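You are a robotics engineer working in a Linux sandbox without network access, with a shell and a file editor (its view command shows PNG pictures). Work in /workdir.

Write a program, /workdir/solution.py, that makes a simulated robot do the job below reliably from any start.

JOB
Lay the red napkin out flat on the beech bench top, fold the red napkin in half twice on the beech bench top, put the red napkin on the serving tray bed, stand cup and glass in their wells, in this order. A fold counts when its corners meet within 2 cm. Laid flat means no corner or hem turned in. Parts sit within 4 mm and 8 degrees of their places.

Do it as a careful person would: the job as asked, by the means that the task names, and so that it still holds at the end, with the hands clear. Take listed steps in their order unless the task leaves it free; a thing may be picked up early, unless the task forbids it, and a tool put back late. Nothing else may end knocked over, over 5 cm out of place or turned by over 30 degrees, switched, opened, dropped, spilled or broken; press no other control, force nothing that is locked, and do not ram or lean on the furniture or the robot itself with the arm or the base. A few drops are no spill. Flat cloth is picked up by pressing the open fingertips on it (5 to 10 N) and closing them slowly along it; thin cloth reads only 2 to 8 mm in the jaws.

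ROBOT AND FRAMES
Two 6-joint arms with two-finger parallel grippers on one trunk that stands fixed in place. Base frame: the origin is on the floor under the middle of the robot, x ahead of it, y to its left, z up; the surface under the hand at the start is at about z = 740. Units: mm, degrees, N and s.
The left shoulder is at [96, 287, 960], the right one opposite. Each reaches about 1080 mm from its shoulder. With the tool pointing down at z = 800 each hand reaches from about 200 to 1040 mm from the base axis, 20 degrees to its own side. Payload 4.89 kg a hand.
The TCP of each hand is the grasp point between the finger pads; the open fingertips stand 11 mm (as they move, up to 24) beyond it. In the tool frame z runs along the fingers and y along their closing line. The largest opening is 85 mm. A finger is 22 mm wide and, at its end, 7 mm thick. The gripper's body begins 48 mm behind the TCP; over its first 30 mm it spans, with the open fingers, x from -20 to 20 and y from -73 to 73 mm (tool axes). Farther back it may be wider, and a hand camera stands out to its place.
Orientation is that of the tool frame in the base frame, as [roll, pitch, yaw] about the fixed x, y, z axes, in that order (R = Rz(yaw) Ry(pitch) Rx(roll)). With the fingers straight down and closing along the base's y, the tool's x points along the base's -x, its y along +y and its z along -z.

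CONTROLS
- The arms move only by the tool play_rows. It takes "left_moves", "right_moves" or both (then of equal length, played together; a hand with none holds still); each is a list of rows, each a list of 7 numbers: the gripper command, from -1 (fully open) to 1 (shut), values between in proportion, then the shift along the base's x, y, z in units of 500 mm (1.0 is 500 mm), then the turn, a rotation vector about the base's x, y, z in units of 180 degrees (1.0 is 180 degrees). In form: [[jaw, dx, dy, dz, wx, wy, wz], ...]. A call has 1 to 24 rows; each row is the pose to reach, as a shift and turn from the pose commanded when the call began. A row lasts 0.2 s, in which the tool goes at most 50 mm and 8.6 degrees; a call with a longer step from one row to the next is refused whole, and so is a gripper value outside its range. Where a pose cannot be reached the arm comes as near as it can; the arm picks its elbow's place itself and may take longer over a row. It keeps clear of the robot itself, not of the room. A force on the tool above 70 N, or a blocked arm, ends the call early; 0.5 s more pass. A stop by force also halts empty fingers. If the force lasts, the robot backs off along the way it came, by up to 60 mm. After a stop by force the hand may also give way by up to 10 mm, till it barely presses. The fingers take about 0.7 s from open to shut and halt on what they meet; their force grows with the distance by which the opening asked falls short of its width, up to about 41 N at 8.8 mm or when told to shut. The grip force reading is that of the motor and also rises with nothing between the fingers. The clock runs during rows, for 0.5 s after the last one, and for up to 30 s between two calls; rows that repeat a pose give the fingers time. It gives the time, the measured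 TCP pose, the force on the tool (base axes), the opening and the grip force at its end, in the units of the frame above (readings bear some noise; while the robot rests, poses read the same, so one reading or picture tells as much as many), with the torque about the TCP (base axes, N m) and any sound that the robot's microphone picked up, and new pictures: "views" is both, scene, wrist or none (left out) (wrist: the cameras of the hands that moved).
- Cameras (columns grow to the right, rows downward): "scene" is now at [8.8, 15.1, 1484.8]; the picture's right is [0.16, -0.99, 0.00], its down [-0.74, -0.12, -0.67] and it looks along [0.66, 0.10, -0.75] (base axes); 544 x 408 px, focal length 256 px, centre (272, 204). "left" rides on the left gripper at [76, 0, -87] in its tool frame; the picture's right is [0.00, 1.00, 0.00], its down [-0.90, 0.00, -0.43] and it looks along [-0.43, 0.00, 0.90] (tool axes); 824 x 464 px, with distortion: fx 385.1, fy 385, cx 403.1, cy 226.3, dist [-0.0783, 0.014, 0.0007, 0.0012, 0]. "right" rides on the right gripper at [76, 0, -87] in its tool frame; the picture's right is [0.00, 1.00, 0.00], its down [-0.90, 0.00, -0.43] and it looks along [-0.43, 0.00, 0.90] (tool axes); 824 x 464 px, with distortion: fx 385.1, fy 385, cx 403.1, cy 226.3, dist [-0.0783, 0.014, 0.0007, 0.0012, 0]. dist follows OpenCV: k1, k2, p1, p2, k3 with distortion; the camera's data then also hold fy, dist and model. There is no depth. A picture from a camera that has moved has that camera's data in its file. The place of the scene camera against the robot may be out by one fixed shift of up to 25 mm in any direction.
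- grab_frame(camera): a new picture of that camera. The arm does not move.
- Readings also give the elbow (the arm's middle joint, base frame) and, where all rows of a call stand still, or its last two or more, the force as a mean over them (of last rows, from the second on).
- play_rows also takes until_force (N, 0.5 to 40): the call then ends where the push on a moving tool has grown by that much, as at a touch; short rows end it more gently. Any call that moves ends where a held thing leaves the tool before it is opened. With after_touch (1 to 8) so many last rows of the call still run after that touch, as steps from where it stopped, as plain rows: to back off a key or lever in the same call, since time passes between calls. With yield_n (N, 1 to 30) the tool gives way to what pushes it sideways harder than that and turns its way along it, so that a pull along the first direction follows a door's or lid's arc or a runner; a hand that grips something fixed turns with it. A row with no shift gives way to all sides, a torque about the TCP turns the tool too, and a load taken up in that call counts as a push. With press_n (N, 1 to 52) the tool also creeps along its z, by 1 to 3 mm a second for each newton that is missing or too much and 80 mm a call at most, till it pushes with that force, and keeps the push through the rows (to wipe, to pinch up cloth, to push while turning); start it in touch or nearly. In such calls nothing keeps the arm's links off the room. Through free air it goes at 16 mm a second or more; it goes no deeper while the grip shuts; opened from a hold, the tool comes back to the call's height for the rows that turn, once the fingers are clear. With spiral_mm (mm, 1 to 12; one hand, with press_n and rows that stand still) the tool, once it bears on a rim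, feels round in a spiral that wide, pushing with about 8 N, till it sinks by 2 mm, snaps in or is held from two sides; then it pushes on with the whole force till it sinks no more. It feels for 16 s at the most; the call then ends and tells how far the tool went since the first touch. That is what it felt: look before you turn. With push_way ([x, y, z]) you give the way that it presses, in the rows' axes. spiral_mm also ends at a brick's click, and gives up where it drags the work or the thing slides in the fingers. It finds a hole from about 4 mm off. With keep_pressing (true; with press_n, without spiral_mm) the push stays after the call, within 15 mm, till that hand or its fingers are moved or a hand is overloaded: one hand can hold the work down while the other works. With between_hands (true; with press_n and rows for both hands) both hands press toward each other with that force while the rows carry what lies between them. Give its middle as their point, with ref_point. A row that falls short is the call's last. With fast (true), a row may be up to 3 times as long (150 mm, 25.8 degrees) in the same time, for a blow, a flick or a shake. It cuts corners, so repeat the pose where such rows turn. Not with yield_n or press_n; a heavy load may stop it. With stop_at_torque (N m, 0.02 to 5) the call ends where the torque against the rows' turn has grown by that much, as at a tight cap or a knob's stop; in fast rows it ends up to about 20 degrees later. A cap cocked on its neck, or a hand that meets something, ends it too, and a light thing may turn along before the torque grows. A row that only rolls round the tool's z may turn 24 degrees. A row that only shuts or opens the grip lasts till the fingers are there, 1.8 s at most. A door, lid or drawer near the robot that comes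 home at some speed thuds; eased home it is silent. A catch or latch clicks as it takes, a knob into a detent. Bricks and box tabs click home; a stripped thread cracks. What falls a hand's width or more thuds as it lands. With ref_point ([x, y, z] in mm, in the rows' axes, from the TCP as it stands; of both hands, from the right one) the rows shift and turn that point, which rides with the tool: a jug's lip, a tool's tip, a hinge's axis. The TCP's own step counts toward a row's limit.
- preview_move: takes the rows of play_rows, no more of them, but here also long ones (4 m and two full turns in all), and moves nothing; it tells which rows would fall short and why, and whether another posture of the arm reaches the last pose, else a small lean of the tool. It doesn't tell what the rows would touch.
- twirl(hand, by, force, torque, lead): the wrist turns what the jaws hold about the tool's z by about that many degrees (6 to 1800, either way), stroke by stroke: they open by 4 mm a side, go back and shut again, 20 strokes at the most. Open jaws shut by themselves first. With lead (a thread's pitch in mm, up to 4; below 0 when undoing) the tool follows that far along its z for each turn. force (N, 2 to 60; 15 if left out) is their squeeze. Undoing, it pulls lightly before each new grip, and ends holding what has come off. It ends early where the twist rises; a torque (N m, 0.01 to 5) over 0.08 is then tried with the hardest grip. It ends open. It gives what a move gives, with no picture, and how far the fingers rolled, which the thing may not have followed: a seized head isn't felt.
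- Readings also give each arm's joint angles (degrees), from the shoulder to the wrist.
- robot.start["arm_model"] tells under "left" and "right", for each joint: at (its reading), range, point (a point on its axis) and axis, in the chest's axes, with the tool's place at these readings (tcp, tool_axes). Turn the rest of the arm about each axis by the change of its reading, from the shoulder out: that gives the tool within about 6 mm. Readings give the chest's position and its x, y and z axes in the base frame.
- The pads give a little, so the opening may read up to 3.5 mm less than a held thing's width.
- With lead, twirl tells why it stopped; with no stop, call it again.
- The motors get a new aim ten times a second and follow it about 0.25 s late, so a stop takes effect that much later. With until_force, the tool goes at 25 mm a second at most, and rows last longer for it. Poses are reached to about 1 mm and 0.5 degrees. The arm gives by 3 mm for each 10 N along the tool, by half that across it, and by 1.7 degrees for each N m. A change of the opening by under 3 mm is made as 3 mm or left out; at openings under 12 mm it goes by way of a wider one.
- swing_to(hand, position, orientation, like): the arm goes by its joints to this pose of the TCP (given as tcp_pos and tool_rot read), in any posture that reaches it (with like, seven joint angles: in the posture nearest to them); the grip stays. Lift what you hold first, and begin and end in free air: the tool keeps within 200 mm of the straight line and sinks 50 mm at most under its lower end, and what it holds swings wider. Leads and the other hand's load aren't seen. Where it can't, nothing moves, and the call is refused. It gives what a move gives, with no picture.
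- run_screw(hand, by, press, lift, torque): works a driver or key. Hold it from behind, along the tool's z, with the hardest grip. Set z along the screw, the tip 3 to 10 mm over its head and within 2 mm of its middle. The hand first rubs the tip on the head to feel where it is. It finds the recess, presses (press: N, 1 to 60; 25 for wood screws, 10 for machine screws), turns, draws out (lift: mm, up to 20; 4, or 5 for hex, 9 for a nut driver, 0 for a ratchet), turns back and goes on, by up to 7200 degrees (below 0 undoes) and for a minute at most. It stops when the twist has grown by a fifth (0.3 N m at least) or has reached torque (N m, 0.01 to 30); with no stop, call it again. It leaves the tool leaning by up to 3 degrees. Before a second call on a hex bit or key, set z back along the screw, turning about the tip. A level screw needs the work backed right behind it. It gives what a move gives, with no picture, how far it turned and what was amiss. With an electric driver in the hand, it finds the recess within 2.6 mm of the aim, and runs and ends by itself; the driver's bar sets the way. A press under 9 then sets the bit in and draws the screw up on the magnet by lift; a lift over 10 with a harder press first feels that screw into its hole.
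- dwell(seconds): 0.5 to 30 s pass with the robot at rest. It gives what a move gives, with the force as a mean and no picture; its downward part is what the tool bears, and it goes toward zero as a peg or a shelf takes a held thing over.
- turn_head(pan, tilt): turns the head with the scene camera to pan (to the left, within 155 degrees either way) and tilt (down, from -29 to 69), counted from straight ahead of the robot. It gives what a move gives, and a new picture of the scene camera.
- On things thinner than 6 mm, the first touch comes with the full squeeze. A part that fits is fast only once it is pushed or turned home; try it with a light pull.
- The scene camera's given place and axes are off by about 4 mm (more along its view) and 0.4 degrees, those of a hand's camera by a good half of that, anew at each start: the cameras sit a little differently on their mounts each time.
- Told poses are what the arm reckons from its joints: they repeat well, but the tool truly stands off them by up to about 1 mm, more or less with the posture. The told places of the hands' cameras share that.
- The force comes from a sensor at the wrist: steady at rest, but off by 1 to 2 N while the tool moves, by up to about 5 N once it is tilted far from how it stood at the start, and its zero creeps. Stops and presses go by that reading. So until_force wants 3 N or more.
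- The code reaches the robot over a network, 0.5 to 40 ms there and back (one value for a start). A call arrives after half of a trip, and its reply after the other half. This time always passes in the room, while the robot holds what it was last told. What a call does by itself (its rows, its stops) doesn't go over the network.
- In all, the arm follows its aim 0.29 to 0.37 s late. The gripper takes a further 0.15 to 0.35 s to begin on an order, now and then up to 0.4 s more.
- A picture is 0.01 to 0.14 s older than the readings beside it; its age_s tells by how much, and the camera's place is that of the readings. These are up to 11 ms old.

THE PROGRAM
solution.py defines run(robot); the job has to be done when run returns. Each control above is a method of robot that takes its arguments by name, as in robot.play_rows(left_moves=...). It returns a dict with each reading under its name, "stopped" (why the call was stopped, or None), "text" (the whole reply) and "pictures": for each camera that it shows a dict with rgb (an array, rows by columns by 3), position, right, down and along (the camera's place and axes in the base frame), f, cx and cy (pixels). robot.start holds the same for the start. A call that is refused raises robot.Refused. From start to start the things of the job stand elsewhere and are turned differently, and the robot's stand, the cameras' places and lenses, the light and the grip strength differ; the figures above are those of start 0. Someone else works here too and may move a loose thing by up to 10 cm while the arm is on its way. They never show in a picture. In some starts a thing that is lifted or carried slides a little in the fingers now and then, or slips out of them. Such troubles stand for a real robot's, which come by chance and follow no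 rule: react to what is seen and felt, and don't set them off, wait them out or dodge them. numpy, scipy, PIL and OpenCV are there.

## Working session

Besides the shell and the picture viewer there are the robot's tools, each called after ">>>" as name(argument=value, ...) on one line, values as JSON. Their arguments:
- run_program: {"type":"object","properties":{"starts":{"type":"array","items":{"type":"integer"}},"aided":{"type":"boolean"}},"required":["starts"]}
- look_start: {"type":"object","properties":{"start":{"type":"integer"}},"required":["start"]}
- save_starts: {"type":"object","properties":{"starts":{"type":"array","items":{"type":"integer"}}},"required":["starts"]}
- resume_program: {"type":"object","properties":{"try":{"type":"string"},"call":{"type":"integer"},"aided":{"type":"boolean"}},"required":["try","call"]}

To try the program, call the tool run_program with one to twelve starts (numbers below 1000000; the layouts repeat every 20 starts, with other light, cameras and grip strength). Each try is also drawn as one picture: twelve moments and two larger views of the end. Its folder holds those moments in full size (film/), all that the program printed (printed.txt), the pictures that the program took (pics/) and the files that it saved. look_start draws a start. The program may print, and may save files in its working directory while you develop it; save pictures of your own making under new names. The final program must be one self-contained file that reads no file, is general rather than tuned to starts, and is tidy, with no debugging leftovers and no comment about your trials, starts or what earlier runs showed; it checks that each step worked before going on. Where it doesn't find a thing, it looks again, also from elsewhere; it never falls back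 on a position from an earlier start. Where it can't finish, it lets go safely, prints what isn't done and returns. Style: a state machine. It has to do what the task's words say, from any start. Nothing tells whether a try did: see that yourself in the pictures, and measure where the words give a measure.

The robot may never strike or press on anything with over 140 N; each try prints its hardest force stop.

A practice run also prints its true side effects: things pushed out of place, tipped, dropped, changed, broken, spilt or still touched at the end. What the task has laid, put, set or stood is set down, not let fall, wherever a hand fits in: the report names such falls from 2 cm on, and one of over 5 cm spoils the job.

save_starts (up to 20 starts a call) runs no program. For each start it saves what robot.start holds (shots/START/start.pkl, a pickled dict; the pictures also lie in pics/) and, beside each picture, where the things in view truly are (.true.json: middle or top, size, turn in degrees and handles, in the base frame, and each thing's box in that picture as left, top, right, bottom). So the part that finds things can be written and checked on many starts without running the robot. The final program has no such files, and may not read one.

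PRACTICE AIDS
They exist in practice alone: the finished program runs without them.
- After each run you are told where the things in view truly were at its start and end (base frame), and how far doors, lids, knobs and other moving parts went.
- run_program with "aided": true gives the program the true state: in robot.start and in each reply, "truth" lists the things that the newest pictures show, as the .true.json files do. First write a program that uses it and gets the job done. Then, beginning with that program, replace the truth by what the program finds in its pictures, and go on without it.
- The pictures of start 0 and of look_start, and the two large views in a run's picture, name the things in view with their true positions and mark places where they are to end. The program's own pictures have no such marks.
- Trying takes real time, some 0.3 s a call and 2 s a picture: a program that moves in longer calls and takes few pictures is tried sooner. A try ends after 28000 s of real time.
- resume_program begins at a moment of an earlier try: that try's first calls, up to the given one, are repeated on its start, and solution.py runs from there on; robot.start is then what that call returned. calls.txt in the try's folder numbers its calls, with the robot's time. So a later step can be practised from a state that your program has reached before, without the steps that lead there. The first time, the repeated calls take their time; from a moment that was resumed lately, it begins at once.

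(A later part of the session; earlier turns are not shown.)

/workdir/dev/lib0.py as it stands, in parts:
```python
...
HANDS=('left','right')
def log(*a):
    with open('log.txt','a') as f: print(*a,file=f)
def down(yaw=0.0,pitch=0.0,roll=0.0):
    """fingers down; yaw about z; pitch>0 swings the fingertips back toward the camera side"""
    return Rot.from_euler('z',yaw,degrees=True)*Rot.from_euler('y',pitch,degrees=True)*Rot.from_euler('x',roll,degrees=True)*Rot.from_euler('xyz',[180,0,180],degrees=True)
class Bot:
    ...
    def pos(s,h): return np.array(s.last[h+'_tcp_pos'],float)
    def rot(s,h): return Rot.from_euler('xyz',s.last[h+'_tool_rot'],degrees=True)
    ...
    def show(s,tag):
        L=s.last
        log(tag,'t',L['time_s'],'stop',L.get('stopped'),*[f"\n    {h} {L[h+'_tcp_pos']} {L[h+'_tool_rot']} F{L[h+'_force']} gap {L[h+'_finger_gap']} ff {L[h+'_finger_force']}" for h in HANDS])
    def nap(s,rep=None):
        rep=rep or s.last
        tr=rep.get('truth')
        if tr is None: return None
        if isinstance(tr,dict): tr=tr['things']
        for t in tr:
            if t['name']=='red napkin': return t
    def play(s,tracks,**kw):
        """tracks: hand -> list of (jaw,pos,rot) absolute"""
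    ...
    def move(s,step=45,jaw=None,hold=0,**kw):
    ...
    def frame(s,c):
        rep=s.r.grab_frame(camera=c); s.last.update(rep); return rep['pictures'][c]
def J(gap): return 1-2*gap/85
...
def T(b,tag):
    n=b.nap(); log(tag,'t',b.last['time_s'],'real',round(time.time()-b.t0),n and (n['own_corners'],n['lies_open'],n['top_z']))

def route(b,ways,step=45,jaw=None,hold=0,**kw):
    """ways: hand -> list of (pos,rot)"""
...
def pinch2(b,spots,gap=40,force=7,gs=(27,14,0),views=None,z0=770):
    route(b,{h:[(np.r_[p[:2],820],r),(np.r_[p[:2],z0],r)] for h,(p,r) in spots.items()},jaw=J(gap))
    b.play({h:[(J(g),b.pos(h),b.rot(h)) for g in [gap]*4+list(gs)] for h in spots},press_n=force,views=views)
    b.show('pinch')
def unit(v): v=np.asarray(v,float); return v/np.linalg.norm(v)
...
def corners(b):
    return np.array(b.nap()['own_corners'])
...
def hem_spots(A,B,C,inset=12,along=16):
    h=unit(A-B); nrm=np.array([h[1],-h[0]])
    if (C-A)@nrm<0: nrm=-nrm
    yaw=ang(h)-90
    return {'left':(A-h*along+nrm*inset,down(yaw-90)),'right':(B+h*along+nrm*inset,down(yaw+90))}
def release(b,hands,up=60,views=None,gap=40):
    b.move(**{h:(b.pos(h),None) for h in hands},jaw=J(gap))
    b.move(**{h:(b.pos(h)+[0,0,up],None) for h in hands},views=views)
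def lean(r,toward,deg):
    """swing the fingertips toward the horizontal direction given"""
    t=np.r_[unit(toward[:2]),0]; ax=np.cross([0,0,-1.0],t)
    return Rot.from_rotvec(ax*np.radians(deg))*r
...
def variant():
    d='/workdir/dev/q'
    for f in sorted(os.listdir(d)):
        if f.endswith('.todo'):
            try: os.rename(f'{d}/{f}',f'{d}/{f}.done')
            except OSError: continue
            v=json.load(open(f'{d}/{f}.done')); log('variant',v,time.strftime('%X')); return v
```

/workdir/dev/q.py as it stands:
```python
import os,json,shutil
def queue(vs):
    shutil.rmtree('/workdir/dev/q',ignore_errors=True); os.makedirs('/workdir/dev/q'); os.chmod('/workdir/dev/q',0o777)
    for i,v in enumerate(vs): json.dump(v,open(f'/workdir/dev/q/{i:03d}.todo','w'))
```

>>> resume_program(try="007_start9", call=37, aided=true)

```text
start 9: the program ran to its end; ended at 117 s after 4 calls; force stops 0; side effects: et napkin is still touched; picture: runs/010_start9/film.png
truly, at the start (base frame, mm): red napkin middle [718.0, -240.0, 748.0], its own corners [[676.0, -117.0, 741.0], [771.0, -291.0, 758.0], [730.0, -193.0, 755.0], [845.0, -234.0, 749.0]], 36% lying open; beech bench top top [730.0, 200.0, 740.0], turned 90.0 degrees; serving tray bed top [629.0, 534.0, 746.0], turned 112.0 degrees; serving tray middle [590.0, 518.0, 747.0], turned 112.0 degrees; orange demitasse cup middle [486.0, -177.0, 767.0], turned 161.0 degrees; small water glass middle [481.0, -285.0, 778.0], turned 95.0 degrees; almond cookie box middle [435.0, -470.0, 759.0], turned -3.0 degrees; shipping label middle [675.0, -525.0, 815.0], turned -90.0 degrees
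truly, at the end (base frame, mm): red napkin middle [568.0, 93.0, 787.0], its own corners [[508.0, 251.0, 863.0], [492.0, 224.0, 826.0], [540.0, -82.0, 883.0], [468.0, -36.0, 743.0]], 36% lying open; beech bench top top [730.0, 200.0, 740.0], turned 90.0 degrees; serving tray bed top [629.0, 534.0, 746.0], turned 112.0 degrees; serving tray middle [590.0, 518.0, 747.0], turned 112.0 degrees; orange demitasse cup middle [486.0, -177.0, 767.0], turned 161.0 degrees; small water glass middle [481.0, -285.0, 778.0], turned 95.0 degrees; almond cookie box middle [435.0, -470.0, 759.0], turned -3.0 degrees
```

>>> resume_program(try="007_start9", call=37, aided=true)

```text
start 9: the program ran to its end; ended at 117 s after 4 calls; force stops 0; side effects: et napkin is still touched; picture: runs/011_start9/film.png
truly, at the start (base frame, mm): red napkin middle [718.0, -240.0, 748.0], its own corners [[676.0, -117.0, 741.0], [771.0, -291.0, 758.0], [730.0, -193.0, 755.0], [845.0, -234.0, 749.0]], 36% lying open; beech bench top top [730.0, 200.0, 740.0], turned 90.0 degrees; serving tray bed top [629.0, 534.0, 746.0], turned 112.0 degrees; serving tray middle [590.0, 518.0, 747.0], turned 112.0 degrees; orange demitasse cup middle [486.0, -177.0, 767.0], turned 161.0 degrees; small water glass middle [481.0, -285.0, 778.0], turned 95.0 degrees; almond cookie box middle [435.0, -470.0, 759.0], turned -3.0 degrees; shipping label middle [675.0, -525.0, 815.0], turned -90.0 degrees
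truly, at the end (base frame, mm): red napkin middle [568.0, 107.0, 792.0], its own corners [[496.0, 231.0, 825.0], [508.0, 230.0, 837.0], [530.0, -50.0, 859.0], [463.0, -20.0, 741.0]], 36% lying open; beech bench top top [730.0, 200.0, 740.0], turned 90.0 degrees; serving tray bed top [629.0, 534.0, 746.0], turned 112.0 degrees; serving tray middle [590.0, 518.0, 747.0], turned 112.0 degrees; orange demitasse cup middle [486.0, -177.0, 767.0], turned 161.0 degrees; small water glass middle [481.0, -285.0, 778.0], turned 95.0 degrees
```

```bash
cd /workdir/dev; cat ../runs/{009,010,011}*/log.txt
```

```text
variant {'k': 'edge', 'inset': 12, 'along': 18, 'gap': 40, 'roll': 0} 17:58:45
pinch t 114.8 stop None 
    left [486.4, 249.1, 766.0] [-179.5, 0.5, -172.7] F[1.2, -6.4, 7.0] gap 3.2 ff 6.0 
    right [527.0, -69.0, 766.5] [179.7, -0.1, -172.7] F[0.4, 6.2, 6.7] gap 2.4 ff 10.3
pinched t 114.8 real 23 ([[474.0, 262.0, 741.0], [477.0, 249.0, 752.0], [505.0, -73.0, 746.0], [511.0, -85.0, 741.0]], 0.46, 758.0)
up t 116.5 real 29 ([[471.0, 261.0, 741.0], [506.0, 248.0, 859.0], [535.0, -75.0, 852.0], [512.0, -86.0, 741.0]], 0.45, 864.0)
up t 116.5 stop None 
    left [515.2, 249.6, 873.3] [-179.8, 0.3, -172.8] F[0.3, -4.5, -0.3] gap 1.6 ff 41.6 
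    right [556.0, -70.5, 872.8] [179.5, -0.2, -172.7] F[-0.2, 4.7, -0.2] gap 2.4 ff 9.9
variant {'k': 'diag', 'inset': 24, 'gap': 70} 17:59:47
pinch t 115.6 stop None 
    left [485.4, 245.3, 765.0] [179.9, 0.4, 142.3] F[0.5, -1.8, 4.1] gap 2.4 ff 15.7 
    right [525.2, -66.2, 766.0] [-180.0, 0.4, -127.8] F[0.1, 1.7, 7.4] gap 7.7 ff 39.3
pinched t 115.6 real 27 ([[478.0, 251.0, 755.0], [475.0, 215.0, 779.0], [510.0, -81.0, 775.0], [515.0, -81.0, 757.0]], 0.44, 779.0)
up t 117.3 real 34 ([[508.0, 251.0, 863.0], [492.0, 224.0, 826.0], [540.0, -82.0, 883.0], [468.0, -36.0, 743.0]], 0.36, 883.0)
up t 117.3 stop None 
    left [515.2, 246.0, 873.2] [179.8, 0.2, 142.4] F[-0.4, -0.1, -0.5] gap 2.4 ff 15.5 
    right [554.8, -67.5, 873.7] [-180.0, 0.0, -127.9] F[0.2, -0.2, 0.1] gap 7.2 ff 38.2
variant {'k': 'edge', 'inset': 36, 'along': 18, 'gap': 60, 'roll': 0} 18:00:55
pinch t 115.2 stop None 
    left [489.9, 222.9, 766.1] [-179.5, 0.2, -172.6] F[1.5, -12.1, 6.1] gap 2.9 ff 41.6 
    right [523.5, -44.4, 766.6] [178.9, 0.0, -172.8] F[-1.9, 11.3, 7.6] gap 4.5 ff 12.8
pinched t 115.2 real 29 ([[470.0, 244.0, 741.0], [474.0, 229.0, 741.0], [498.0, -49.0, 752.0], [507.0, -68.0, 741.0]], 0.47, 763.0)
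up t 116.9 real 37 ([[496.0, 231.0, 825.0], [508.0, 230.0, 837.0], [530.0, -50.0, 859.0], [463.0, -20.0, 741.0]], 0.36, 868.0)
up t 116.9 stop None 
    left [518.5, 223.2, 872.6] [-179.5, 0.0, -172.6] F[1.7, -12.0, -0.7] gap 2.9 ff 41.6 
    right [552.9, -44.4, 873.5] [179.1, -0.2, -172.7] F[-1.7, 12.1, -0.3] gap 4.5 ff 12.5
```

```bash
cd /workdir/dev; cat >> lib0.py <<'E'
def relay(b,sp,y0=100,far=True,most=60):
    pinch2(b,sp); T(b,'pinched')
    L,R=b.pos('left'),b.pos('right'); w=np.linalg.norm(L-R)/2
    x0,sg=(480,1) if far else (800,-1)
    route(b,{'left':[(L+[0,0,150],b.rot('left')),([x0*.5+320,y0+w,1110],down(-90))],'right':[(R+[0,0,150],b.rot('right')),([x0*.5+320,y0-w,1110],down(90))]})
    L,R=b.pos('left'),b.pos('right'); u=unit(L-R)
    b.move(left=(L+u*most,None),right=(R-u*most,None),step=5,until_force=3)
    w=np.linalg.norm(b.pos('left')-b.pos('right'))/2; log('w',w)
    path=[(x0-40*sg,1105),(x0-30*sg,1060),(x0+280*sg,790),(x0+320*sg,768)]
    route(b,{h:[([x,y0+s*w,z],down(-90*s)) for x,z in path] for h,s in (('left',1),('right',-1))},step=40)
    release(b,HANDS); b.frame('scene'); T(b,'laid')
def truth_flatten(b):
    oc=corners(b)
    relay(b,{'left':(oc[0]+[-16,-10,0],down(-10)),'right':(oc[1]+[-12,-8,0],down(20))})
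    for k in range(3):
        oc=corners(b)[:,:2]
        if b.nap()['lies_open']>0.92: break
        if k==0: i,j=0,3
        else:
            o=np.argsort(oc[:,0]); i,j=o[:2]
        if oc[i][1]<oc[j][1]: i,j=j,i
        relay(b,hem_spots(oc[i],oc[j],np.array(b.nap()['centre'][:2])))
def lrfn(b):
    oc=corners(b); o=np.argsort(oc[:,0]); n=sorted(o[:2],key=lambda i:-oc[i][1]); f=sorted(o[2:],key=lambda i:-oc[i][1])
    return n[0],n[1],f[0],f[1]
def errs(b,pairs,tag):
    oc=corners(b); log('ERR',tag,[(oc[a]-oc[c]).astype(int).tolist() for a,c in pairs],b.nap()['lies_open'])
E
cat > e9.py <<'E'
def run(robot):
    v=variant()
    b=Bot(robot); truth_flatten(b)
    nl,nr,fl,fr=lrfn(b); oc=corners(b)[:,:2]; C=oc.mean(0); pairs=[(fl,nl),(fr,nr)]
    f=v['f']; g=f['gap']
    sp=hem_spots(oc[fl],oc[fr],C,inset=f['inset'],along=f.get('along',16)); tg=hem_spots(oc[nl],oc[nr],C,inset=f['tin'],along=f.get('along',16))
    if f.get('par'): sp={h:(p,Rot.from_euler('z',(-90 if h=='left' else 90),degrees=True)*r) for h,(p,r) in sp.items()}
    pinch2(b,sp,gap=g,gs=(g*0.5,0)); b.frame('scene'); T(b,'pinched')
    ways={}; dirs={}; tilt=f['tilt']
    w0=np.linalg.norm(b.pos('left')-b.pos('right')); mid=(tg['left'][0]+tg['right'][0])/2; hh=unit(tg['left'][0]-tg['right'][0])
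    for h,(p,r) in sp.items():
        p0=b.pos(h)[:2]; t=mid+hh*w0/2*(1 if h=='left' else -1); d=t-p0; w=[]; dirs[h]=np.r_[unit(d),0]
        for s,z in ((0.04,25),(0.25,105),(0.5,150),(0.75,105),(0.95,25),(1,0)):
            R=lean(r,-d,tilt*min(1,s*1.3)); tip=np.r_[p0+d*s,752+z]
            w.append((tip-R.apply([0,0,24]),R))
        ways[h]=w
    route(b,ways,step=35,views='wrist'); b.show('folded'); errs(b,pairs,'held')
    rel=35; up=0 if f.get('par') else rel/2*np.sin(np.radians(tilt))
    b.move(**{h:(b.pos(h)+[0,0,up],None) for h in HANDS},jaw=J(rel))
    if f.get('sweep'):
        route(b,{h:[(np.r_[(b.pos(h)+b.rot(h).apply([0,0,22])+dirs[h]*k)[:2],z],sp[h][1]) for k,z in ((5,776),(60,774),(70,830))] for h in HANDS},step=20,views='wrist')
    else:
        b.move(**{h:(b.pos(h)-b.rot(h).apply([0,0,70]),None) for h in HANDS},views='wrist')
    errs(b,pairs,'off')
    oc=corners(b)[:,:2]
    sp=hem_spots(oc[fl],oc[fr],C,inset=0,along=8)
    route(b,{h:[(np.r_[p,820],r),(np.r_[p,780],r)] for h,(p,r) in sp.items()},jaw=1)
    b.play({h:[(1,b.pos(h),b.rot(h))]*6 for h in HANDS},press_n=5)
    b.move(**{h:(b.pos(h)+[0,0,70],None) for h in HANDS},views='wrist'); errs(b,pairs,'patted')
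    p=v['p']; oc=corners(b)[:,:2]; g=p['gap']
    sp=hem_spots(oc[nl],oc[nr],C,inset=p['inset'],along=p.get('along',18))
    if p.get('diag'): sp={h:(q,Rot.from_euler('z',(-45 if h=='left' else 45),degrees=True)*r) for h,(q,r) in sp.items()}
    else: sp={h:(q,lean(r,np.array([1.,0]),p['roll'])) for h,(q,r) in sp.items()}
    pinch2(b,sp,gap=g,gs=[x for x in np.arange(g,9,-p.get('dg',10))[1:]]+[0],force=p.get('force',7),views='wrist')
    route(b,{h:[(b.pos(h)+[50,0,110],b.rot(h))] for h in HANDS},step=25,views='wrist',hold=3); b.show('up')
    oc=corners(b); log('UP',[oc[i][2] for i in (nl,fl,nr,fr)])
E
cat lib0.py e9.py > ../solution.py; python3 -c "
from q import *
F=[dict(gap=30,inset=20,tin=33,tilt=35),dict(gap=20,inset=13,tin=24,tilt=35),dict(gap=24,inset=6,tin=18,tilt=35),dict(gap=30,inset=20,tin=33,tilt=48),dict(gap=30,inset=12,along=22,tin=20,tilt=60,par=1),dict(gap=30,inset=20,tin=33,tilt=35,sweep=1)]
P=[dict(inset=12,gap=40,roll=0),dict(inset=12,gap=40,roll=3),dict(inset=22,gap=60,roll=3),dict(inset=38,gap=60,roll=0,force=10),dict(inset=50,gap=84,roll=0,force=10),dict(inset=25,along=25,gap=84,diag=1)]
queue([dict(f=F[i%6],p=P[(i+i//6*3)%6]) for i in range(12)])"
```

```text
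(no output)
```

>>> run_program(starts=[9,29,49,69,89,109,129,149,169,189,209,229], aided=true)

```text
start 9: the program ran to its end; ended at 95 s after 44 calls; force stops 0; side effects: pressed on the robot itself with the arm or base; picture: runs/012_start9/film.png
truly, at the start (base frame, mm): red napkin middle [718.0, -240.0, 748.0], its own corners [[676.0, -117.0, 741.0], [771.0, -291.0, 758.0], [730.0, -193.0, 755.0], [845.0, -234.0, 749.0]], 36% lying open; beech bench top top [730.0, 200.0, 740.0], turned 90.0 degrees; serving tray bed top [629.0, 534.0, 746.0], turned 112.0 degrees; serving tray middle [590.0, 518.0, 747.0], turned 112.0 degrees; orange demitasse cup middle [486.0, -177.0, 767.0], turned 161.0 degrees; small water glass middle [481.0, -285.0, 778.0], turned 95.0 degrees; almond cookie box middle [435.0, -470.0, 759.0], turned -3.0 degrees; shipping label middle [675.0, -525.0, 815.0], turned -90.0 degrees
truly, at the end (base frame, mm): red napkin middle [643.0, -76.0, 754.0], its own corners [[522.0, -102.0, 745.0], [587.0, -43.0, 741.0], [629.0, -69.0, 744.0], [771.0, -114.0, 763.0]], 27% lying open; beech bench top top [730.0, 200.0, 740.0], turned 90.0 degrees; serving tray middle [590.0, 518.0, 747.0], turned 112.0 degrees; orange demitasse cup middle [486.0, -177.0, 767.0], turned 161.0 degrees; small water glass middle [481.0, -285.0, 778.0], turned 95.0 degrees

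start 29: the program ran to its end; ended at 118 s after 44 calls; force stops 0; side effects: et napkin is still touched; picture: runs/012_start29/film.png
truly, at the start (base frame, mm): red napkin middle [718.0, -240.0, 748.0], its own corners [[676.0, -117.0, 741.0], [771.0, -291.0, 758.0], [730.0, -192.0, 755.0], [845.0, -234.0, 749.0]], 36% lying open; beech bench top top [730.0, 200.0, 740.0], turned 90.0 degrees; serving tray bed top [629.0, 534.0, 746.0], turned 112.0 degrees; serving tray middle [590.0, 518.0, 747.0], turned 112.0 degrees; orange demitasse cup middle [486.0, -177.0, 767.0], turned 161.0 degrees; small water glass middle [481.0, -284.0, 778.0], turned 95.0 degrees; almond cookie box middle [435.0, -470.0, 759.0], turned -3.0 degrees; shipping label middle [675.0, -525.0, 815.0], turned -90.0 degrees; sugar cube box middle [558.0, -520.0, 755.0], turned -87.0 degrees; label feeder middle [705.0, -525.0, 777.0], turned -90.0 degrees
truly, at the end (base frame, mm): red napkin middle [583.0, 102.0, 823.0], its own corners [[571.0, 282.0, 845.0], [573.0, 269.0, 868.0], [592.0, -65.0, 861.0], [587.0, -71.0, 817.0]], 13% lying open; beech bench top top [730.0, 200.0, 740.0], turned 90.0 degrees; serving tray bed top [629.0, 534.0, 746.0], turned 112.0 degrees; serving tray middle [590.0, 518.0, 747.0], turned 112.0 degrees; orange demitasse cup middle [486.0, -177.0, 767.0], turned 161.0 degrees; small water glass middle [481.0, -284.0, 778.0], turned 95.0 degrees

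start 49: the program crashed; ended at 81 s after 37 calls; force stops 0; side effects: none; picture: runs/012_start49/film.png
truly, at the start (base frame, mm): red napkin middle [718.0, -240.0, 748.0], its own corners [[676.0, -117.0, 741.0], [771.0, -291.0, 758.0], [730.0, -193.0, 755.0], [845.0, -234.0, 749.0]], 36% lying open; beech bench top top [730.0, 200.0, 740.0], turned 90.0 degrees; serving tray bed top [629.0, 534.0, 746.0], turned 112.0 degrees; serving tray middle [590.0, 518.0, 747.0], turned 112.0 degrees; orange demitasse cup middle [486.0, -177.0, 767.0], turned 161.0 degrees; small water glass middle [481.0, -285.0, 778.0], turned 95.0 degrees
truly, at the end (base frame, mm): red napkin middle [635.0, -62.0, 753.0], its own corners [[520.0, -129.0, 768.0], [714.0, -77.0, 744.0], [491.0, -95.0, 753.0], [779.0, -89.0, 754.0]], 24% lying open; beech bench top top [730.0, 200.0, 740.0], turned 90.0 degrees; serving tray middle [590.0, 518.0, 747.0], turned 112.0 degrees; orange demitasse cup middle [486.0, -177.0, 767.0], turned 161.0 degrees; small water glass middle [481.0, -285.0, 778.0], turned 95.0 degrees
Traceback (most recent call last):
  File "solution.py", line 180, in run
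    route(b,ways,step=35,views='wrist'); b.show('folded'); errs(b,pairs,'held')
    ~~~~~^^^^^^^^^^^^^^^^^^^^^^^^^^^^^^
  File "solution.py", line 80, in route
    return b.play(tr,**kw)
           ~~~~~~^^^^^^^^^
  File "solution.py", line 41, in play
    rep=s.take(s.r.play_rows(**args,**kw))
               ~~~~~~~~~~~~~^^^^^^^^^^^^^
Refused: row 1 steps farther than a row can; nothing moved

start 69: the program ran to its end; ended at 131 s after 45 calls; force stops 0; side effects: et napkin is still touched; picture: runs/012_start69/film.png
truly, at the start (base frame, mm): red napkin middle [718.0, -240.0, 748.0], its own corners [[676.0, -117.0, 741.0], [771.0, -291.0, 758.0], [730.0, -192.0, 755.0], [845.0, -234.0, 749.0]], 36% lying open; beech bench top top [730.0, 200.0, 740.0], turned 90.0 degrees; serving tray bed top [629.0, 534.0, 746.0], turned 112.0 degrees; serving tray middle [590.0, 518.0, 747.0], turned 112.0 degrees; orange demitasse cup middle [486.0, -177.0, 767.0], turned 161.0 degrees; small water glass middle [481.0, -284.0, 778.0], turned 95.0 degrees; shipping label middle [675.0, -525.0, 815.0], turned -90.0 degrees; label feeder middle [705.0, -525.0, 777.0], turned -90.0 degrees
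truly, at the end (base frame, mm): red napkin middle [757.0, 174.0, 810.0], its own corners [[851.0, 130.0, 746.0], [805.0, 199.0, 840.0], [609.0, 75.0, 846.0], [612.0, 139.0, 756.0]], 24% lying open; beech bench top top [730.0, 200.0, 740.0], turned 90.0 degrees; serving tray middle [590.0, 518.0, 747.0], turned 112.0 degrees; orange demitasse cup middle [486.0, -177.0, 767.0], turned 161.0 degrees; small water glass middle [481.0, -284.0, 778.0], turned 95.0 degrees

start 89: the program ran to its end; ended at 106 s after 36 calls; force stops 0; side effects: et napkin is still touched; picture: runs/012_start89/film.png
truly, at the start (base frame, mm): red napkin middle [718.0, -240.0, 748.0], its own corners [[676.0, -117.0, 741.0], [771.0, -291.0, 758.0], [730.0, -193.0, 755.0], [845.0, -234.0, 749.0]], 36% lying open; beech bench top top [730.0, 200.0, 740.0], turned 90.0 degrees; serving tray bed top [629.0, 534.0, 746.0], turned 112.0 degrees; serving tray middle [590.0, 518.0, 747.0], turned 112.0 degrees; orange demitasse cup middle [486.0, -177.0, 767.0], turned 161.0 degrees; small water glass middle [481.0, -285.0, 778.0], turned 95.0 degrees
truly, at the end (base frame, mm): red napkin middle [602.0, 87.0, 799.0], its own corners [[568.0, 276.0, 837.0], [747.0, 132.0, 751.0], [582.0, -25.0, 846.0], [566.0, -16.0, 824.0]], 39% lying open; beech bench top top [730.0, 200.0, 740.0], turned 90.0 degrees; serving tray bed top [629.0, 534.0, 746.0], turned 112.0 degrees; serving tray middle [590.0, 518.0, 747.0], turned 112.0 degrees; orange demitasse cup middle [486.0, -177.0, 767.0], turned 161.0 degrees; small water glass middle [481.0, -285.0, 778.0], turned 95.0 degrees

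start 109: the program ran to its end; ended at 112 s after 45 calls; force stops 0; side effects: et napkin is still touched; picture: runs/012_start109/film.png
truly, at the start (base frame, mm): red napkin middle [718.0, -240.0, 748.0], its own corners [[676.0, -117.0, 741.0], [771.0, -291.0, 758.0], [730.0, -193.0, 755.0], [845.0, -234.0, 749.0]], 36% lying open; beech bench top top [730.0, 200.0, 740.0], turned 90.0 degrees; serving tray bed top [629.0, 534.0, 746.0], turned 112.0 degrees; serving tray middle [590.0, 518.0, 747.0], turned 112.0 degrees; orange demitasse cup middle [486.0, -177.0, 767.0], turned 161.0 degrees; small water glass middle [481.0, -285.0, 778.0], turned 95.0 degrees
truly, at the end (base frame, mm): red napkin middle [659.0, 102.0, 769.0], its own corners [[816.0, 276.0, 752.0], [811.0, -72.0, 747.0], [542.0, -71.0, 849.0], [564.0, 282.0, 850.0]], 78% lying open; beech bench top top [730.0, 200.0, 740.0], turned 90.0 degrees; serving tray bed top [629.0, 534.0, 746.0], turned 112.0 degrees; serving tray middle [590.0, 518.0, 747.0], turned 112.0 degrees; orange demitasse cup middle [486.0, -177.0, 767.0], turned 161.0 degrees; small water glass middle [481.0, -285.0, 778.0], turned 95.0 degrees; almond cookie box middle [435.0, -470.0, 759.0], turned -3.0 degrees

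start 129: the program ran to its end; ended at 112 s after 44 calls; force stops 0; side effects: et napkin is still touched; picture: runs/012_start129/film.png
truly, at the start (base frame, mm): red napkin middle [718.0, -240.0, 748.0], its own corners [[676.0, -117.0, 741.0], [771.0, -291.0, 758.0], [730.0, -192.0, 755.0], [845.0, -234.0, 749.0]], 36% lying open; beech bench top top [730.0, 200.0, 740.0], turned 90.0 degrees; serving tray bed top [629.0, 534.0, 746.0], turned 112.0 degrees; serving tray middle [590.0, 518.0, 747.0], turned 112.0 degrees; orange demitasse cup middle [486.0, -177.0, 767.0], turned 161.0 degrees; small water glass middle [481.0, -284.0, 778.0], turned 95.0 degrees
truly, at the end (base frame, mm): red napkin middle [761.0, 54.0, 775.0], its own corners [[841.0, 241.0, 863.0], [620.0, 14.0, 871.0], [810.0, -30.0, 749.0], [798.0, -66.0, 741.0]], 26% lying open; beech bench top top [730.0, 200.0, 740.0], turned 90.0 degrees; serving tray middle [590.0, 518.0, 747.0], turned 112.0 degrees; orange demitasse cup middle [486.0, -177.0, 767.0], turned 161.0 degrees; small water glass middle [481.0, -284.0, 778.0], turned 95.0 degrees

start 149: the program ran to its end; ended at 105 s after 44 calls; force stops 0; side effects: none; picture: runs/012_start149/film.png
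truly, at the start (base frame, mm): red napkin middle [718.0, -240.0, 748.0], its own corners [[676.0, -117.0, 741.0], [771.0, -291.0, 758.0], [730.0, -193.0, 755.0], [845.0, -234.0, 749.0]], 36% lying open; beech bench top top [730.0, 200.0, 740.0], turned 90.0 degrees; serving tray bed top [629.0, 534.0, 746.0], turned 112.0 degrees; serving tray middle [590.0, 518.0, 747.0], turned 112.0 degrees; orange demitasse cup middle [486.0, -177.0, 767.0], turned 161.0 degrees; small water glass middle [481.0, -285.0, 778.0], turned 95.0 degrees; shipping label middle [675.0, -525.0, 815.0], turned -90.0 degrees; almond cookie box middle [435.0, -470.0, 759.0], turned -3.0 degrees
truly, at the end (base frame, mm): red napkin middle [638.0, -71.0, 751.0], its own corners [[524.0, -104.0, 742.0], [664.0, -19.0, 741.0], [522.0, -48.0, 741.0], [783.0, -85.0, 741.0]], 27% lying open; beech bench top top [730.0, 200.0, 740.0], turned 90.0 degrees; serving tray middle [590.0, 518.0, 747.0], turned 112.0 degrees; orange demitasse cup middle [458.0, -197.0, 767.0], turned 148.0 degrees; small water glass middle [481.0, -285.0, 778.0], turned 95.0 degrees; almond cookie box middle [435.0, -470.0, 759.0], turned -3.0 degrees; shipping label middle [675.0, -525.0, 815.0], turned -90.0 degrees

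start 169: the program ran to its end; ended at 95 s after 44 calls; force stops 1, the hardest at 153 N; side effects: none; picture: runs/012_start169/film.png
truly, at the start (base frame, mm): red napkin middle [718.0, -240.0, 748.0], its own corners [[676.0, -117.0, 741.0], [771.0, -291.0, 758.0], [730.0, -193.0, 755.0], [845.0, -234.0, 749.0]], 36% lying open; beech bench top top [730.0, 200.0, 740.0], turned 90.0 degrees; serving tray bed top [629.0, 534.0, 746.0], turned 112.0 degrees; serving tray middle [590.0, 518.0, 747.0], turned 112.0 degrees; orange demitasse cup middle [486.0, -177.0, 767.0], turned 161.0 degrees; small water glass middle [481.0, -285.0, 778.0], turned 95.0 degrees; almond cookie box middle [435.0, -470.0, 759.0], turned -3.0 degrees
truly, at the end (base frame, mm): red napkin middle [627.0, -57.0, 754.0], its own corners [[514.0, -113.0, 764.0], [675.0, 11.0, 741.0], [504.0, -135.0, 742.0], [815.0, -94.0, 744.0]], 27% lying open; beech bench top top [730.0, 200.0, 740.0], turned 90.0 degrees; serving tray middle [590.0, 518.0, 747.0], turned 112.0 degrees; orange demitasse cup middle [486.0, -177.0, 767.0], turned 161.0 degrees; small water glass middle [481.0, -285.0, 778.0], turned 95.0 degrees

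start 189: the program ran to its end; ended at 113 s after 45 calls; force stops 0; side effects: et napkin is still touched; picture: runs/012_start189/film.png
truly, at the start (base frame, mm): red napkin middle [718.0, -240.0, 748.0], its own corners [[676.0, -117.0, 741.0], [771.0, -291.0, 758.0], [730.0, -193.0, 755.0], [845.0, -234.0, 749.0]], 36% lying open; beech bench top top [730.0, 200.0, 740.0], turned 90.0 degrees; serving tray bed top [629.0, 534.0, 746.0], turned 112.0 degrees; serving tray middle [590.0, 518.0, 747.0], turned 112.0 degrees; orange demitasse cup middle [486.0, -177.0, 767.0], turned 161.0 degrees; small water glass middle [481.0, -285.0, 778.0], turned 95.0 degrees; almond cookie box middle [435.0, -470.0, 759.0], turned -3.0 degrees; shipping label middle [675.0, -525.0, 815.0], turned -90.0 degrees; sugar cube box middle [558.0, -520.0, 755.0], turned -87.0 degrees
truly, at the end (base frame, mm): red napkin middle [628.0, -82.0, 829.0], its own corners [[637.0, -134.0, 866.0], [672.0, -140.0, 892.0], [601.0, -16.0, 847.0], [607.0, -1.0, 775.0]], 11% lying open; beech bench top top [730.0, 200.0, 740.0], turned 90.0 degrees; serving tray middle [590.0, 518.0, 747.0], turned 112.0 degrees; orange demitasse cup middle [486.0, -177.0, 767.0], turned 161.0 degrees; small water glass middle [481.0, -285.0, 778.0], turned 95.0 degrees; shipping label middle [675.0, -525.0, 815.0], turned -90.0 degrees; almond cookie box middle [435.0, -470.0, 759.0], turned -3.0 degrees; label feeder middle [705.0, -525.0, 777.0], turned -90.0 degrees; sugar cube box middle [558.0, -520.0, 755.0], turned -87.0 degrees

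start 209: the program crashed; ended at 90 s after 38 calls; force stops 0; side effects: none; picture: runs/012_start209/film.png
truly, at the start (base frame, mm): red napkin middle [718.0, -240.0, 748.0], its own corners [[676.0, -117.0, 741.0], [771.0, -291.0, 758.0], [730.0, -193.0, 755.0], [845.0, -234.0, 749.0]], 36% lying open; beech bench top top [730.0, 200.0, 740.0], turned 90.0 degrees; serving tray bed top [629.0, 534.0, 746.0], turned 112.0 degrees; serving tray middle [590.0, 518.0, 747.0], turned 112.0 degrees; orange demitasse cup middle [486.0, -177.0, 767.0], turned 161.0 degrees; small water glass middle [481.0, -285.0, 778.0], turned 95.0 degrees
truly, at the end (base frame, mm): red napkin middle [590.0, 261.0, 755.0], its own corners [[802.0, 280.0, 751.0], [574.0, 243.0, 741.0], [481.0, 327.0, 750.0], [478.0, 251.0, 745.0]], 22% lying open; beech bench top top [730.0, 200.0, 740.0], turned 90.0 degrees; serving tray middle [590.0, 518.0, 747.0], turned 112.0 degrees; orange demitasse cup middle [486.0, -177.0, 767.0], turned 161.0 degrees
Traceback (most recent call last):
  File "solution.py", line 180, in run
    route(b,ways,step=35,views='wrist'); b.show('folded'); errs(b,pairs,'held')
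    ~~~~~^^^^^^^^^^^^^^^^^^^^^^^^^^^^^^
  File "solution.py", line 80, in route
    return b.play(tr,**kw)
           ~~~~~~^^^^^^^^^
  File "solution.py", line 41, in play
    rep=s.take(s.r.play_rows(**args,**kw))
               ~~~~~~~~~~~~~^^^^^^^^^^^^^
Refused: row 1 steps farther than a row can; nothing moved

start 229: the program ran to its end; ended at 108 s after 44 calls; force stops 0; side effects: et napkin is still touched; picture: runs/012_start229/film.png
truly, at the start (base frame, mm): red napkin middle [718.0, -240.0, 748.0], its own corners [[676.0, -117.0, 741.0], [771.0, -291.0, 758.0], [730.0, -193.0, 755.0], [845.0, -234.0, 749.0]], 36% lying open; beech bench top top [730.0, 200.0, 740.0], turned 90.0 degrees; serving tray bed top [629.0, 534.0, 746.0], turned 112.0 degrees; serving tray middle [590.0, 518.0, 747.0], turned 112.0 degrees; orange demitasse cup middle [486.0, -177.0, 767.0], turned 161.0 degrees; small water glass middle [481.0, -285.0, 778.0], turned 95.0 degrees; almond cookie box middle [435.0, -470.0, 759.0], turned -3.0 degrees; shipping label middle [675.0, -525.0, 815.0], turned -90.0 degrees; sugar cube box middle [558.0, -520.0, 755.0], turned -87.0 degrees
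truly, at the end (base frame, mm): red napkin middle [612.0, 93.0, 828.0], its own corners [[581.0, 263.0, 810.0], [649.0, 253.0, 766.0], [580.0, -89.0, 822.0], [575.0, -71.0, 847.0]], 16% lying open; beech bench top top [730.0, 200.0, 740.0], turned 90.0 degrees; serving tray bed top [629.0, 534.0, 746.0], turned 112.0 degrees; serving tray middle [590.0, 518.0, 747.0], turned 112.0 degrees; orange demitasse cup middle [486.0, -177.0, 767.0], turned 161.0 degrees; small water glass middle [481.0, -285.0, 778.0], turned 95.0 degrees; almond cookie box middle [435.0, -470.0, 759.0], turned -3.0 degrees
```

```bash
cd /workdir/dev; for d in ../runs/012*; do echo $d; grep -E "^(variant|ERR|UP|w )" $d/log.txt; grep ^laid $d/log.txt | sed 's/.*\]\], //' | tr '\n' ' '; echo; done
```

```text
../runs/012_start109
variant {'f': {'gap': 30, 'inset': 20, 'tin': 33, 'tilt': 48}, 'p': {'inset': 12, 'gap': 40, 'roll': 0}} 18:04:53
w 110.35073629115485
w 95.48498573074198
w 140.15200676408455
w 164.90013644627464
ERR held [[317, -7, 11], [346, 1, 7]] 0.97
ERR off [[317, -7, 11], [346, 2, 7]] 0.97
ERR patted [[324, -7, 9], [348, 3, 6]] 0.97
UP [np.float64(850.0), np.float64(752.0), np.float64(849.0), np.float64(747.0)]
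0.66, 779.0) 0.73, 773.0) 0.73, 807.0) 0.97, 761.0) 
../runs/012_start129
variant {'f': {'gap': 20, 'inset': 13, 'tin': 24, 'tilt': 35}, 'p': {'inset': 12, 'gap': 40, 'roll': 3}} 18:04:16
w 102.75181263607956
w 90.25056786524947
w 113.27870497141109
w 141.50008833919503
ERR held [[10, -310, 5], [232, -111, -8]] 0.36
ERR off [[10, -310, 5], [232, -111, -8]] 0.36
ERR patted [[10, -310, 5], [232, -111, -8]] 0.36
UP [np.float64(863.0), np.float64(749.0), np.float64(871.0), np.float64(741.0)]
0.24, 791.0) 0.26, 786.0) 0.26, 792.0) 0.36, 807.0) 
../runs/012_start149
variant {'f': {'gap': 24, 'inset': 6, 'tin': 18, 'tilt': 35}, 'p': {'inset': 25, 'along': 25, 'gap': 84, 'diag': 1}} 18:04:52
w 110.15541294008207
w 188.6504836993534
w 110.20474127731528
w 48.76561288449064
ERR held [[142, 29, 0], [259, 20, -1]] 0.27
ERR off [[142, 29, 0], [259, 19, -1]] 0.27
ERR patted [[142, 29, 0], [259, 19, -1]] 0.27
UP [np.float64(741.0), np.float64(741.0), np.float64(742.0), np.float64(741.0)]
0.27, 786.0) 0.27, 782.0) 0.27, 782.0) 0.27, 782.0) 
../runs/012_start169
variant {'f': {'gap': 30, 'inset': 20, 'tin': 33, 'tilt': 35, 'sweep': 1}, 'p': {'inset': 22, 'gap': 60, 'roll': 3}} 18:04:54
w 110.25020408144375
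w 170.4004768185817
w 48.14480761203642
w 47.55286531850632
ERR held [[161, 124, -23], [308, 43, 14]] 0.27
ERR off [[161, 124, -23], [308, 43, 14]] 0.27
ERR patted [[161, 124, -23], [311, 41, 2]] 0.27
UP [np.float64(764.0), np.float64(741.0), np.float64(742.0), np.float64(744.0)]
0.25, 787.0) 0.27, 780.0) 0.27, 780.0) 0.27, 780.0) 
../runs/012_start189
variant {'f': {'gap': 24, 'inset': 6, 'tin': 18, 'tilt': 35}, 'p': {'inset': 22, 'gap': 60, 'roll': 3}} 18:04:16
w 119.50042886952332
w 127.1620029725861
w 119.50004184099686
w 191.7078115257696
ERR held [[121, 1, -1], [41, -32, -15]] 0.22
ERR off [[121, 0, -1], [20, -35, 2]] 0.23
ERR patted [[121, 0, -2], [28, -37, -14]] 0.23
UP [np.float64(847.0), np.float64(775.0), np.float64(866.0), np.float64(892.0)]
0.75, 769.0) 0.79, 763.0) 0.65, 776.0) 0.28, 786.0) 
../runs/012_start209
variant {'f': {'gap': 30, 'inset': 12, 'along': 22, 'tin': 20, 'tilt': 60, 'par': 1}, 'p': {'inset': 50, 'gap': 84, 'roll': 0, 'force': 10}} 18:04:17
w 107.30047763174218
w 166.08962189131503
w 115.13624537911595
w 114.27679116951086
0.27, 792.0) 0.22, 786.0) 0.22, 786.0) 0.22, 786.0) 
../runs/012_start229
variant {'f': {'gap': 20, 'inset': 13, 'tin': 24, 'tilt': 35}, 'p': {'inset': 50, 'gap': 84, 'roll': 0, 'force': 10}} 18:04:52
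w 103.70351970883148
w 150.2508069861856
w 164.55128379930676
w 156.1021220227323
ERR held [[13, -5, 2], [24, 9, 7]] 0.44
ERR off [[-54, 0, 12], [21, 14, 17]] 0.47
ERR patted [[-58, -1, 7], [20, 12, 14]] 0.47
UP [np.float64(766.0), np.float64(810.0), np.float64(822.0), np.float64(847.0)]
0.2, 790.0) 0.89, 766.0) 0.81, 766.0) 0.92, 758.0) 
../runs/012_start29
variant {'f': {'gap': 30, 'inset': 20, 'tin': 33, 'tilt': 35}, 'p': {'inset': 38, 'gap': 60, 'roll': 0, 'force': 10}} 18:04:51
w 103.95078162284302
w 145.15077505821318
w 120.20017678855552
w 162.55038449662308
ERR held [[38, -12, 16], [19, 8, 15]] 0.43
ERR off [[53, -11, 13], [20, 7, 14]] 0.43
ERR patted [[55, -10, 9], [19, 6, 13]] 0.44
UP [np.float64(845.0), np.float64(868.0), np.float64(817.0), np.float64(861.0)]
0.22, 781.0) 0.32, 780.0) 0.82, 771.0) 0.98, 756.0) 
../runs/012_start49
variant {'f': {'gap': 30, 'inset': 12, 'along': 22, 'tin': 20, 'tilt': 60, 'par': 1}, 'p': {'inset': 12, 'gap': 40, 'roll': 3}} 18:04:53
w 101.45045588857646
w 172.60026796039455
w 110.49286176038703
w 56.15719010064518
0.25, 787.0) 0.24, 781.0) 0.24, 781.0) 0.24, 781.0) 
../runs/012_start69
variant {'f': {'gap': 30, 'inset': 20, 'tin': 33, 'tilt': 35}, 'p': {'inset': 12, 'gap': 40, 'roll': 0}} 18:04:14
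w 103.2002180230255
w 124.25969781067394
w 108.15371006119022
w 136.20793846175044
ERR held [[78, -9, 4], [14, -50, 13]] 0.28
ERR off [[79, -9, 2], [4, -57, 16]] 0.28
ERR patted [[79, -9, 2], [2, -57, 13]] 0.28
UP [np.float64(840.0), np.float64(746.0), np.float64(756.0), np.float64(846.0)]
0.22, 783.0) 0.41, 773.0) 0.45, 770.0) 0.49, 775.0) 
../runs/012_start89
variant {'f': {'gap': 30, 'inset': 20, 'tin': 33, 'tilt': 35, 'sweep': 1}, 'p': {'inset': 25, 'along': 25, 'gap': 84, 'diag': 1}} 18:04:17
w 103.45041082567047
w 157.70058655566248
w 166.00067017937005
ERR held [[289, -151, 11], [32, -17, 16]] 0.58
ERR off [[288, -152, 11], [2, -19, 12]] 0.58
ERR patted [[289, -152, 10], [3, -19, 11]] 0.59
UP [np.float64(837.0), np.float64(751.0), np.float64(824.0), np.float64(846.0)]
0.23, 795.0) 0.89, 759.0) 0.95, 756.0) 
../runs/012_start9
variant {'f': {'gap': 30, 'inset': 20, 'tin': 33, 'tilt': 48}, 'p': {'inset': 38, 'gap': 60, 'roll': 0, 'force': 10}} 18:04:16
w 109.45051393209627
w 183.3506067620176
w 44.97104624088704
w 46.77408470510139
ERR held [[42, -26, 3], [249, -12, 18]] 0.27
ERR off [[42, -26, 3], [249, -12, 18]] 0.27
ERR patted [[42, -26, 3], [249, -12, 18]] 0.27
UP [np.float64(741.0), np.float64(744.0), np.float64(745.0), np.float64(763.0)]
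0.3, 797.0) 0.27, 784.0) 0.27, 783.0) 0.27, 783.0) 
```

```bash
cd /workdir/dev; for s in 109 89; do echo == $s; tail -n 22 ../runs/012_start$s/log.txt | head -12 | cut -c1-200; done; for d in ../runs/012*; do grep -h -A2 -E "^pinch t" $d/log.txt | grep -o "gap.*" | awk '{printf "%s/%s ",$2,$4}'; echo; done
```

```text
== 109
    left [588.2, 339.7, 765.1] [179.8, -0.2, 81.0] F[0.2, 0.3, 6.7] gap 4.5 ff 5.2 
    right [537.6, 31.3, 765.5] [-180.0, 0.3, -99.2] F[-0.2, -0.5, 6.7] gap 2.0 ff 31.6
pinched t 71.0 real 202 ([[589.0, 356.0, 742.0], [535.0, 18.0, 743.0], [668.0, -3.0, 745.0], [714.0, 276.0, 744.0]], 0.68, 767.0)
w 164.90013644627464
laid t 81.8 real 236 ([[815.0, 277.0, 754.0], [815.0, -79.0, 755.0], [477.0, -83.0, 741.0], [508.0, 265.0, 741.0]], 0.97, 761.0)
pinch t 86.2 stop None 
    left [795.6, 260.8, 765.0] [179.6, 0.1, 89.7] F[1.0, -1.3, 6.6] gap 0.0 ff 24.9 
    right [795.3, -62.8, 765.7] [-179.6, 0.2, -89.6] F[-0.2, 0.0, 6.9] gap 0.0 ff 24.1
pinched t 86.2 real 248 ([[800.0, 274.0, 741.0], [813.0, -65.0, 742.0], [479.0, -73.0, 741.0], [502.0, 284.0, 742.0]], 0.93, 757.0)
folded t 89.9 stop None 
    left [521.1, 248.2, 764.8] [132.3, -2.0, 91.2] F[1.4, -1.5, -0.1] gap 0.0 ff 24.9 
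    right [492.8, -74.0, 764.9] [-132.4, 1.7, -89.5] F[0.4, -1.9, 0.3] gap 0.0 ff 23.9
== 89
    left [518.4, 251.0, 765.2] [179.6, 0.1, 86.2] F[0.8, -1.1, 6.6] gap 4.4 ff 3.0 
    right [495.9, -68.0, 765.3] [-179.7, 0.1, -94.2] F[-1.1, -0.4, 6.1] gap 2.0 ff 24.5
pinched t 57.4 real 219 ([[833.0, 265.0, 761.0], [518.0, 267.0, 742.0], [495.0, -81.0, 744.0], [810.0, -57.0, 751.0]], 0.87, 764.0)
w 166.00067017937005
laid t 67.9 real 248 ([[472.0, 290.0, 741.0], [812.0, 282.0, 754.0], [817.0, -74.0, 754.0], [495.0, -38.0, 741.0]], 0.95, 756.0)
pinch t 73.6 stop None 
    left [793.7, 265.4, 765.5] [179.3, 0.2, 90.5] F[1.1, -1.1, 6.8] gap 0.0 ff 19.3 
    right [797.6, -57.7, 765.5] [-179.8, 0.3, -89.1] F[-0.7, -0.3, 7.1] gap 2.0 ff 23.1
pinched t 73.6 real 262 ([[481.0, 289.0, 741.0], [791.0, 272.0, 741.0], [811.0, -75.0, 746.0], [508.0, -40.0, 741.0]], 0.9, 757.0)
folded t 78.2 stop None 
    left [489.8, 290.8, 767.6] [145.8, 3.1, 90.1] F[-0.8, 1.7, 0.1] gap 0.0 ff 19.3 
    right [513.5, -32.4, 767.7] [-145.4, -3.5, -90.4] F[1.0, -0.1, 2.9] gap 1.5 ff 22.8
2.0/32.1 6.7/3.8 0.0/24.4 0.0/25.5 1.7/30.9 2.0/31.3 4.5/5.2 2.0/31.6 0.0/24.9 0.0/24.1 2.0/12.2 2.0/11.9 
4.8/3.5 3.9/4.3 1.6/24.2 8.1/12.6 0.0/19.0 0.0/18.0 4.4/3.5 3.2/23.9 0.0/19.4 0.0/17.2 3.7/4.6 2.3/3.2 
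3.6/5.0 4.4/3.6 0.0/24.8 3.6/5.1 0.0/24.2 0.0/23.0 0.0/25.1 0.0/25.1 0.0/25.1 0.0/25.1 0.0/23.8 0.0/22.5 
2.0/16.2 4.0/5.0 0.0/31.7 1.6/39.2 0.0/31.4 0.0/31.9 0.0/32.2 0.0/32.3 0.0/32.7 0.0/32.1 0.0/30.2 0.0/29.4 
4.4/3.3 6.4/3.4 0.0/16.5 0.0/16.9 2.4/20.4 2.0/20.9 5.2/4.6 5.6/3.9 0.0/16.9 8.4/13.5 3.6/20.4 3.6/20.5 
1.9/19.4 2.9/4.9 6.5/3.9 5.5/2.7 0.0/16.0 0.0/15.5 0.0/16.2 0.0/15.6 0.0/15.9 0.0/16.1 
2.0/42.0 2.0/42.2 1.1/41.8 2.0/41.3 1.7/41.4 2.0/41.8 2.0/41.8 8.4/41.4 2.0/4.1 1.7/41.8 7.3/12.4 3.1/16.6 
3.6/5.1 2.9/4.5 0.0/20.3 6.5/8.0 4.0/3.0 1.4/27.0 2.5/3.2 2.2/26.8 2.2/27.0 2.2/26.7 4.0/26.8 3.6/26.7 
1.9/40.9 1.9/41.3 0.0/29.2 1.6/41.0 0.0/33.0 0.0/32.6 0.0/33.4 0.0/33.3 0.0/32.8 0.0/32.1 
5.2/6.2 4.1/5.6 5.5/5.2 1.9/43.7 0.0/34.7 0.0/35.5 5.5/9.9 1.9/43.6 3.0/9.0 1.5/44.1 3.3/43.8 3.0/44.7 
5.3/2.7 2.0/23.6 5.3/3.8 2.4/23.7 4.4/3.0 2.0/24.5 0.0/19.3 2.0/23.1 2.0/23.6 5.3/2.7 
2.4/6.2 2.9/4.3 0.0/33.7 1.6/41.0 0.0/34.1 0.0/33.4 0.0/34.2 0.0/33.5 30.1/0.0 30.1/0.0 0.0/33.8 0.0/30.2 
```

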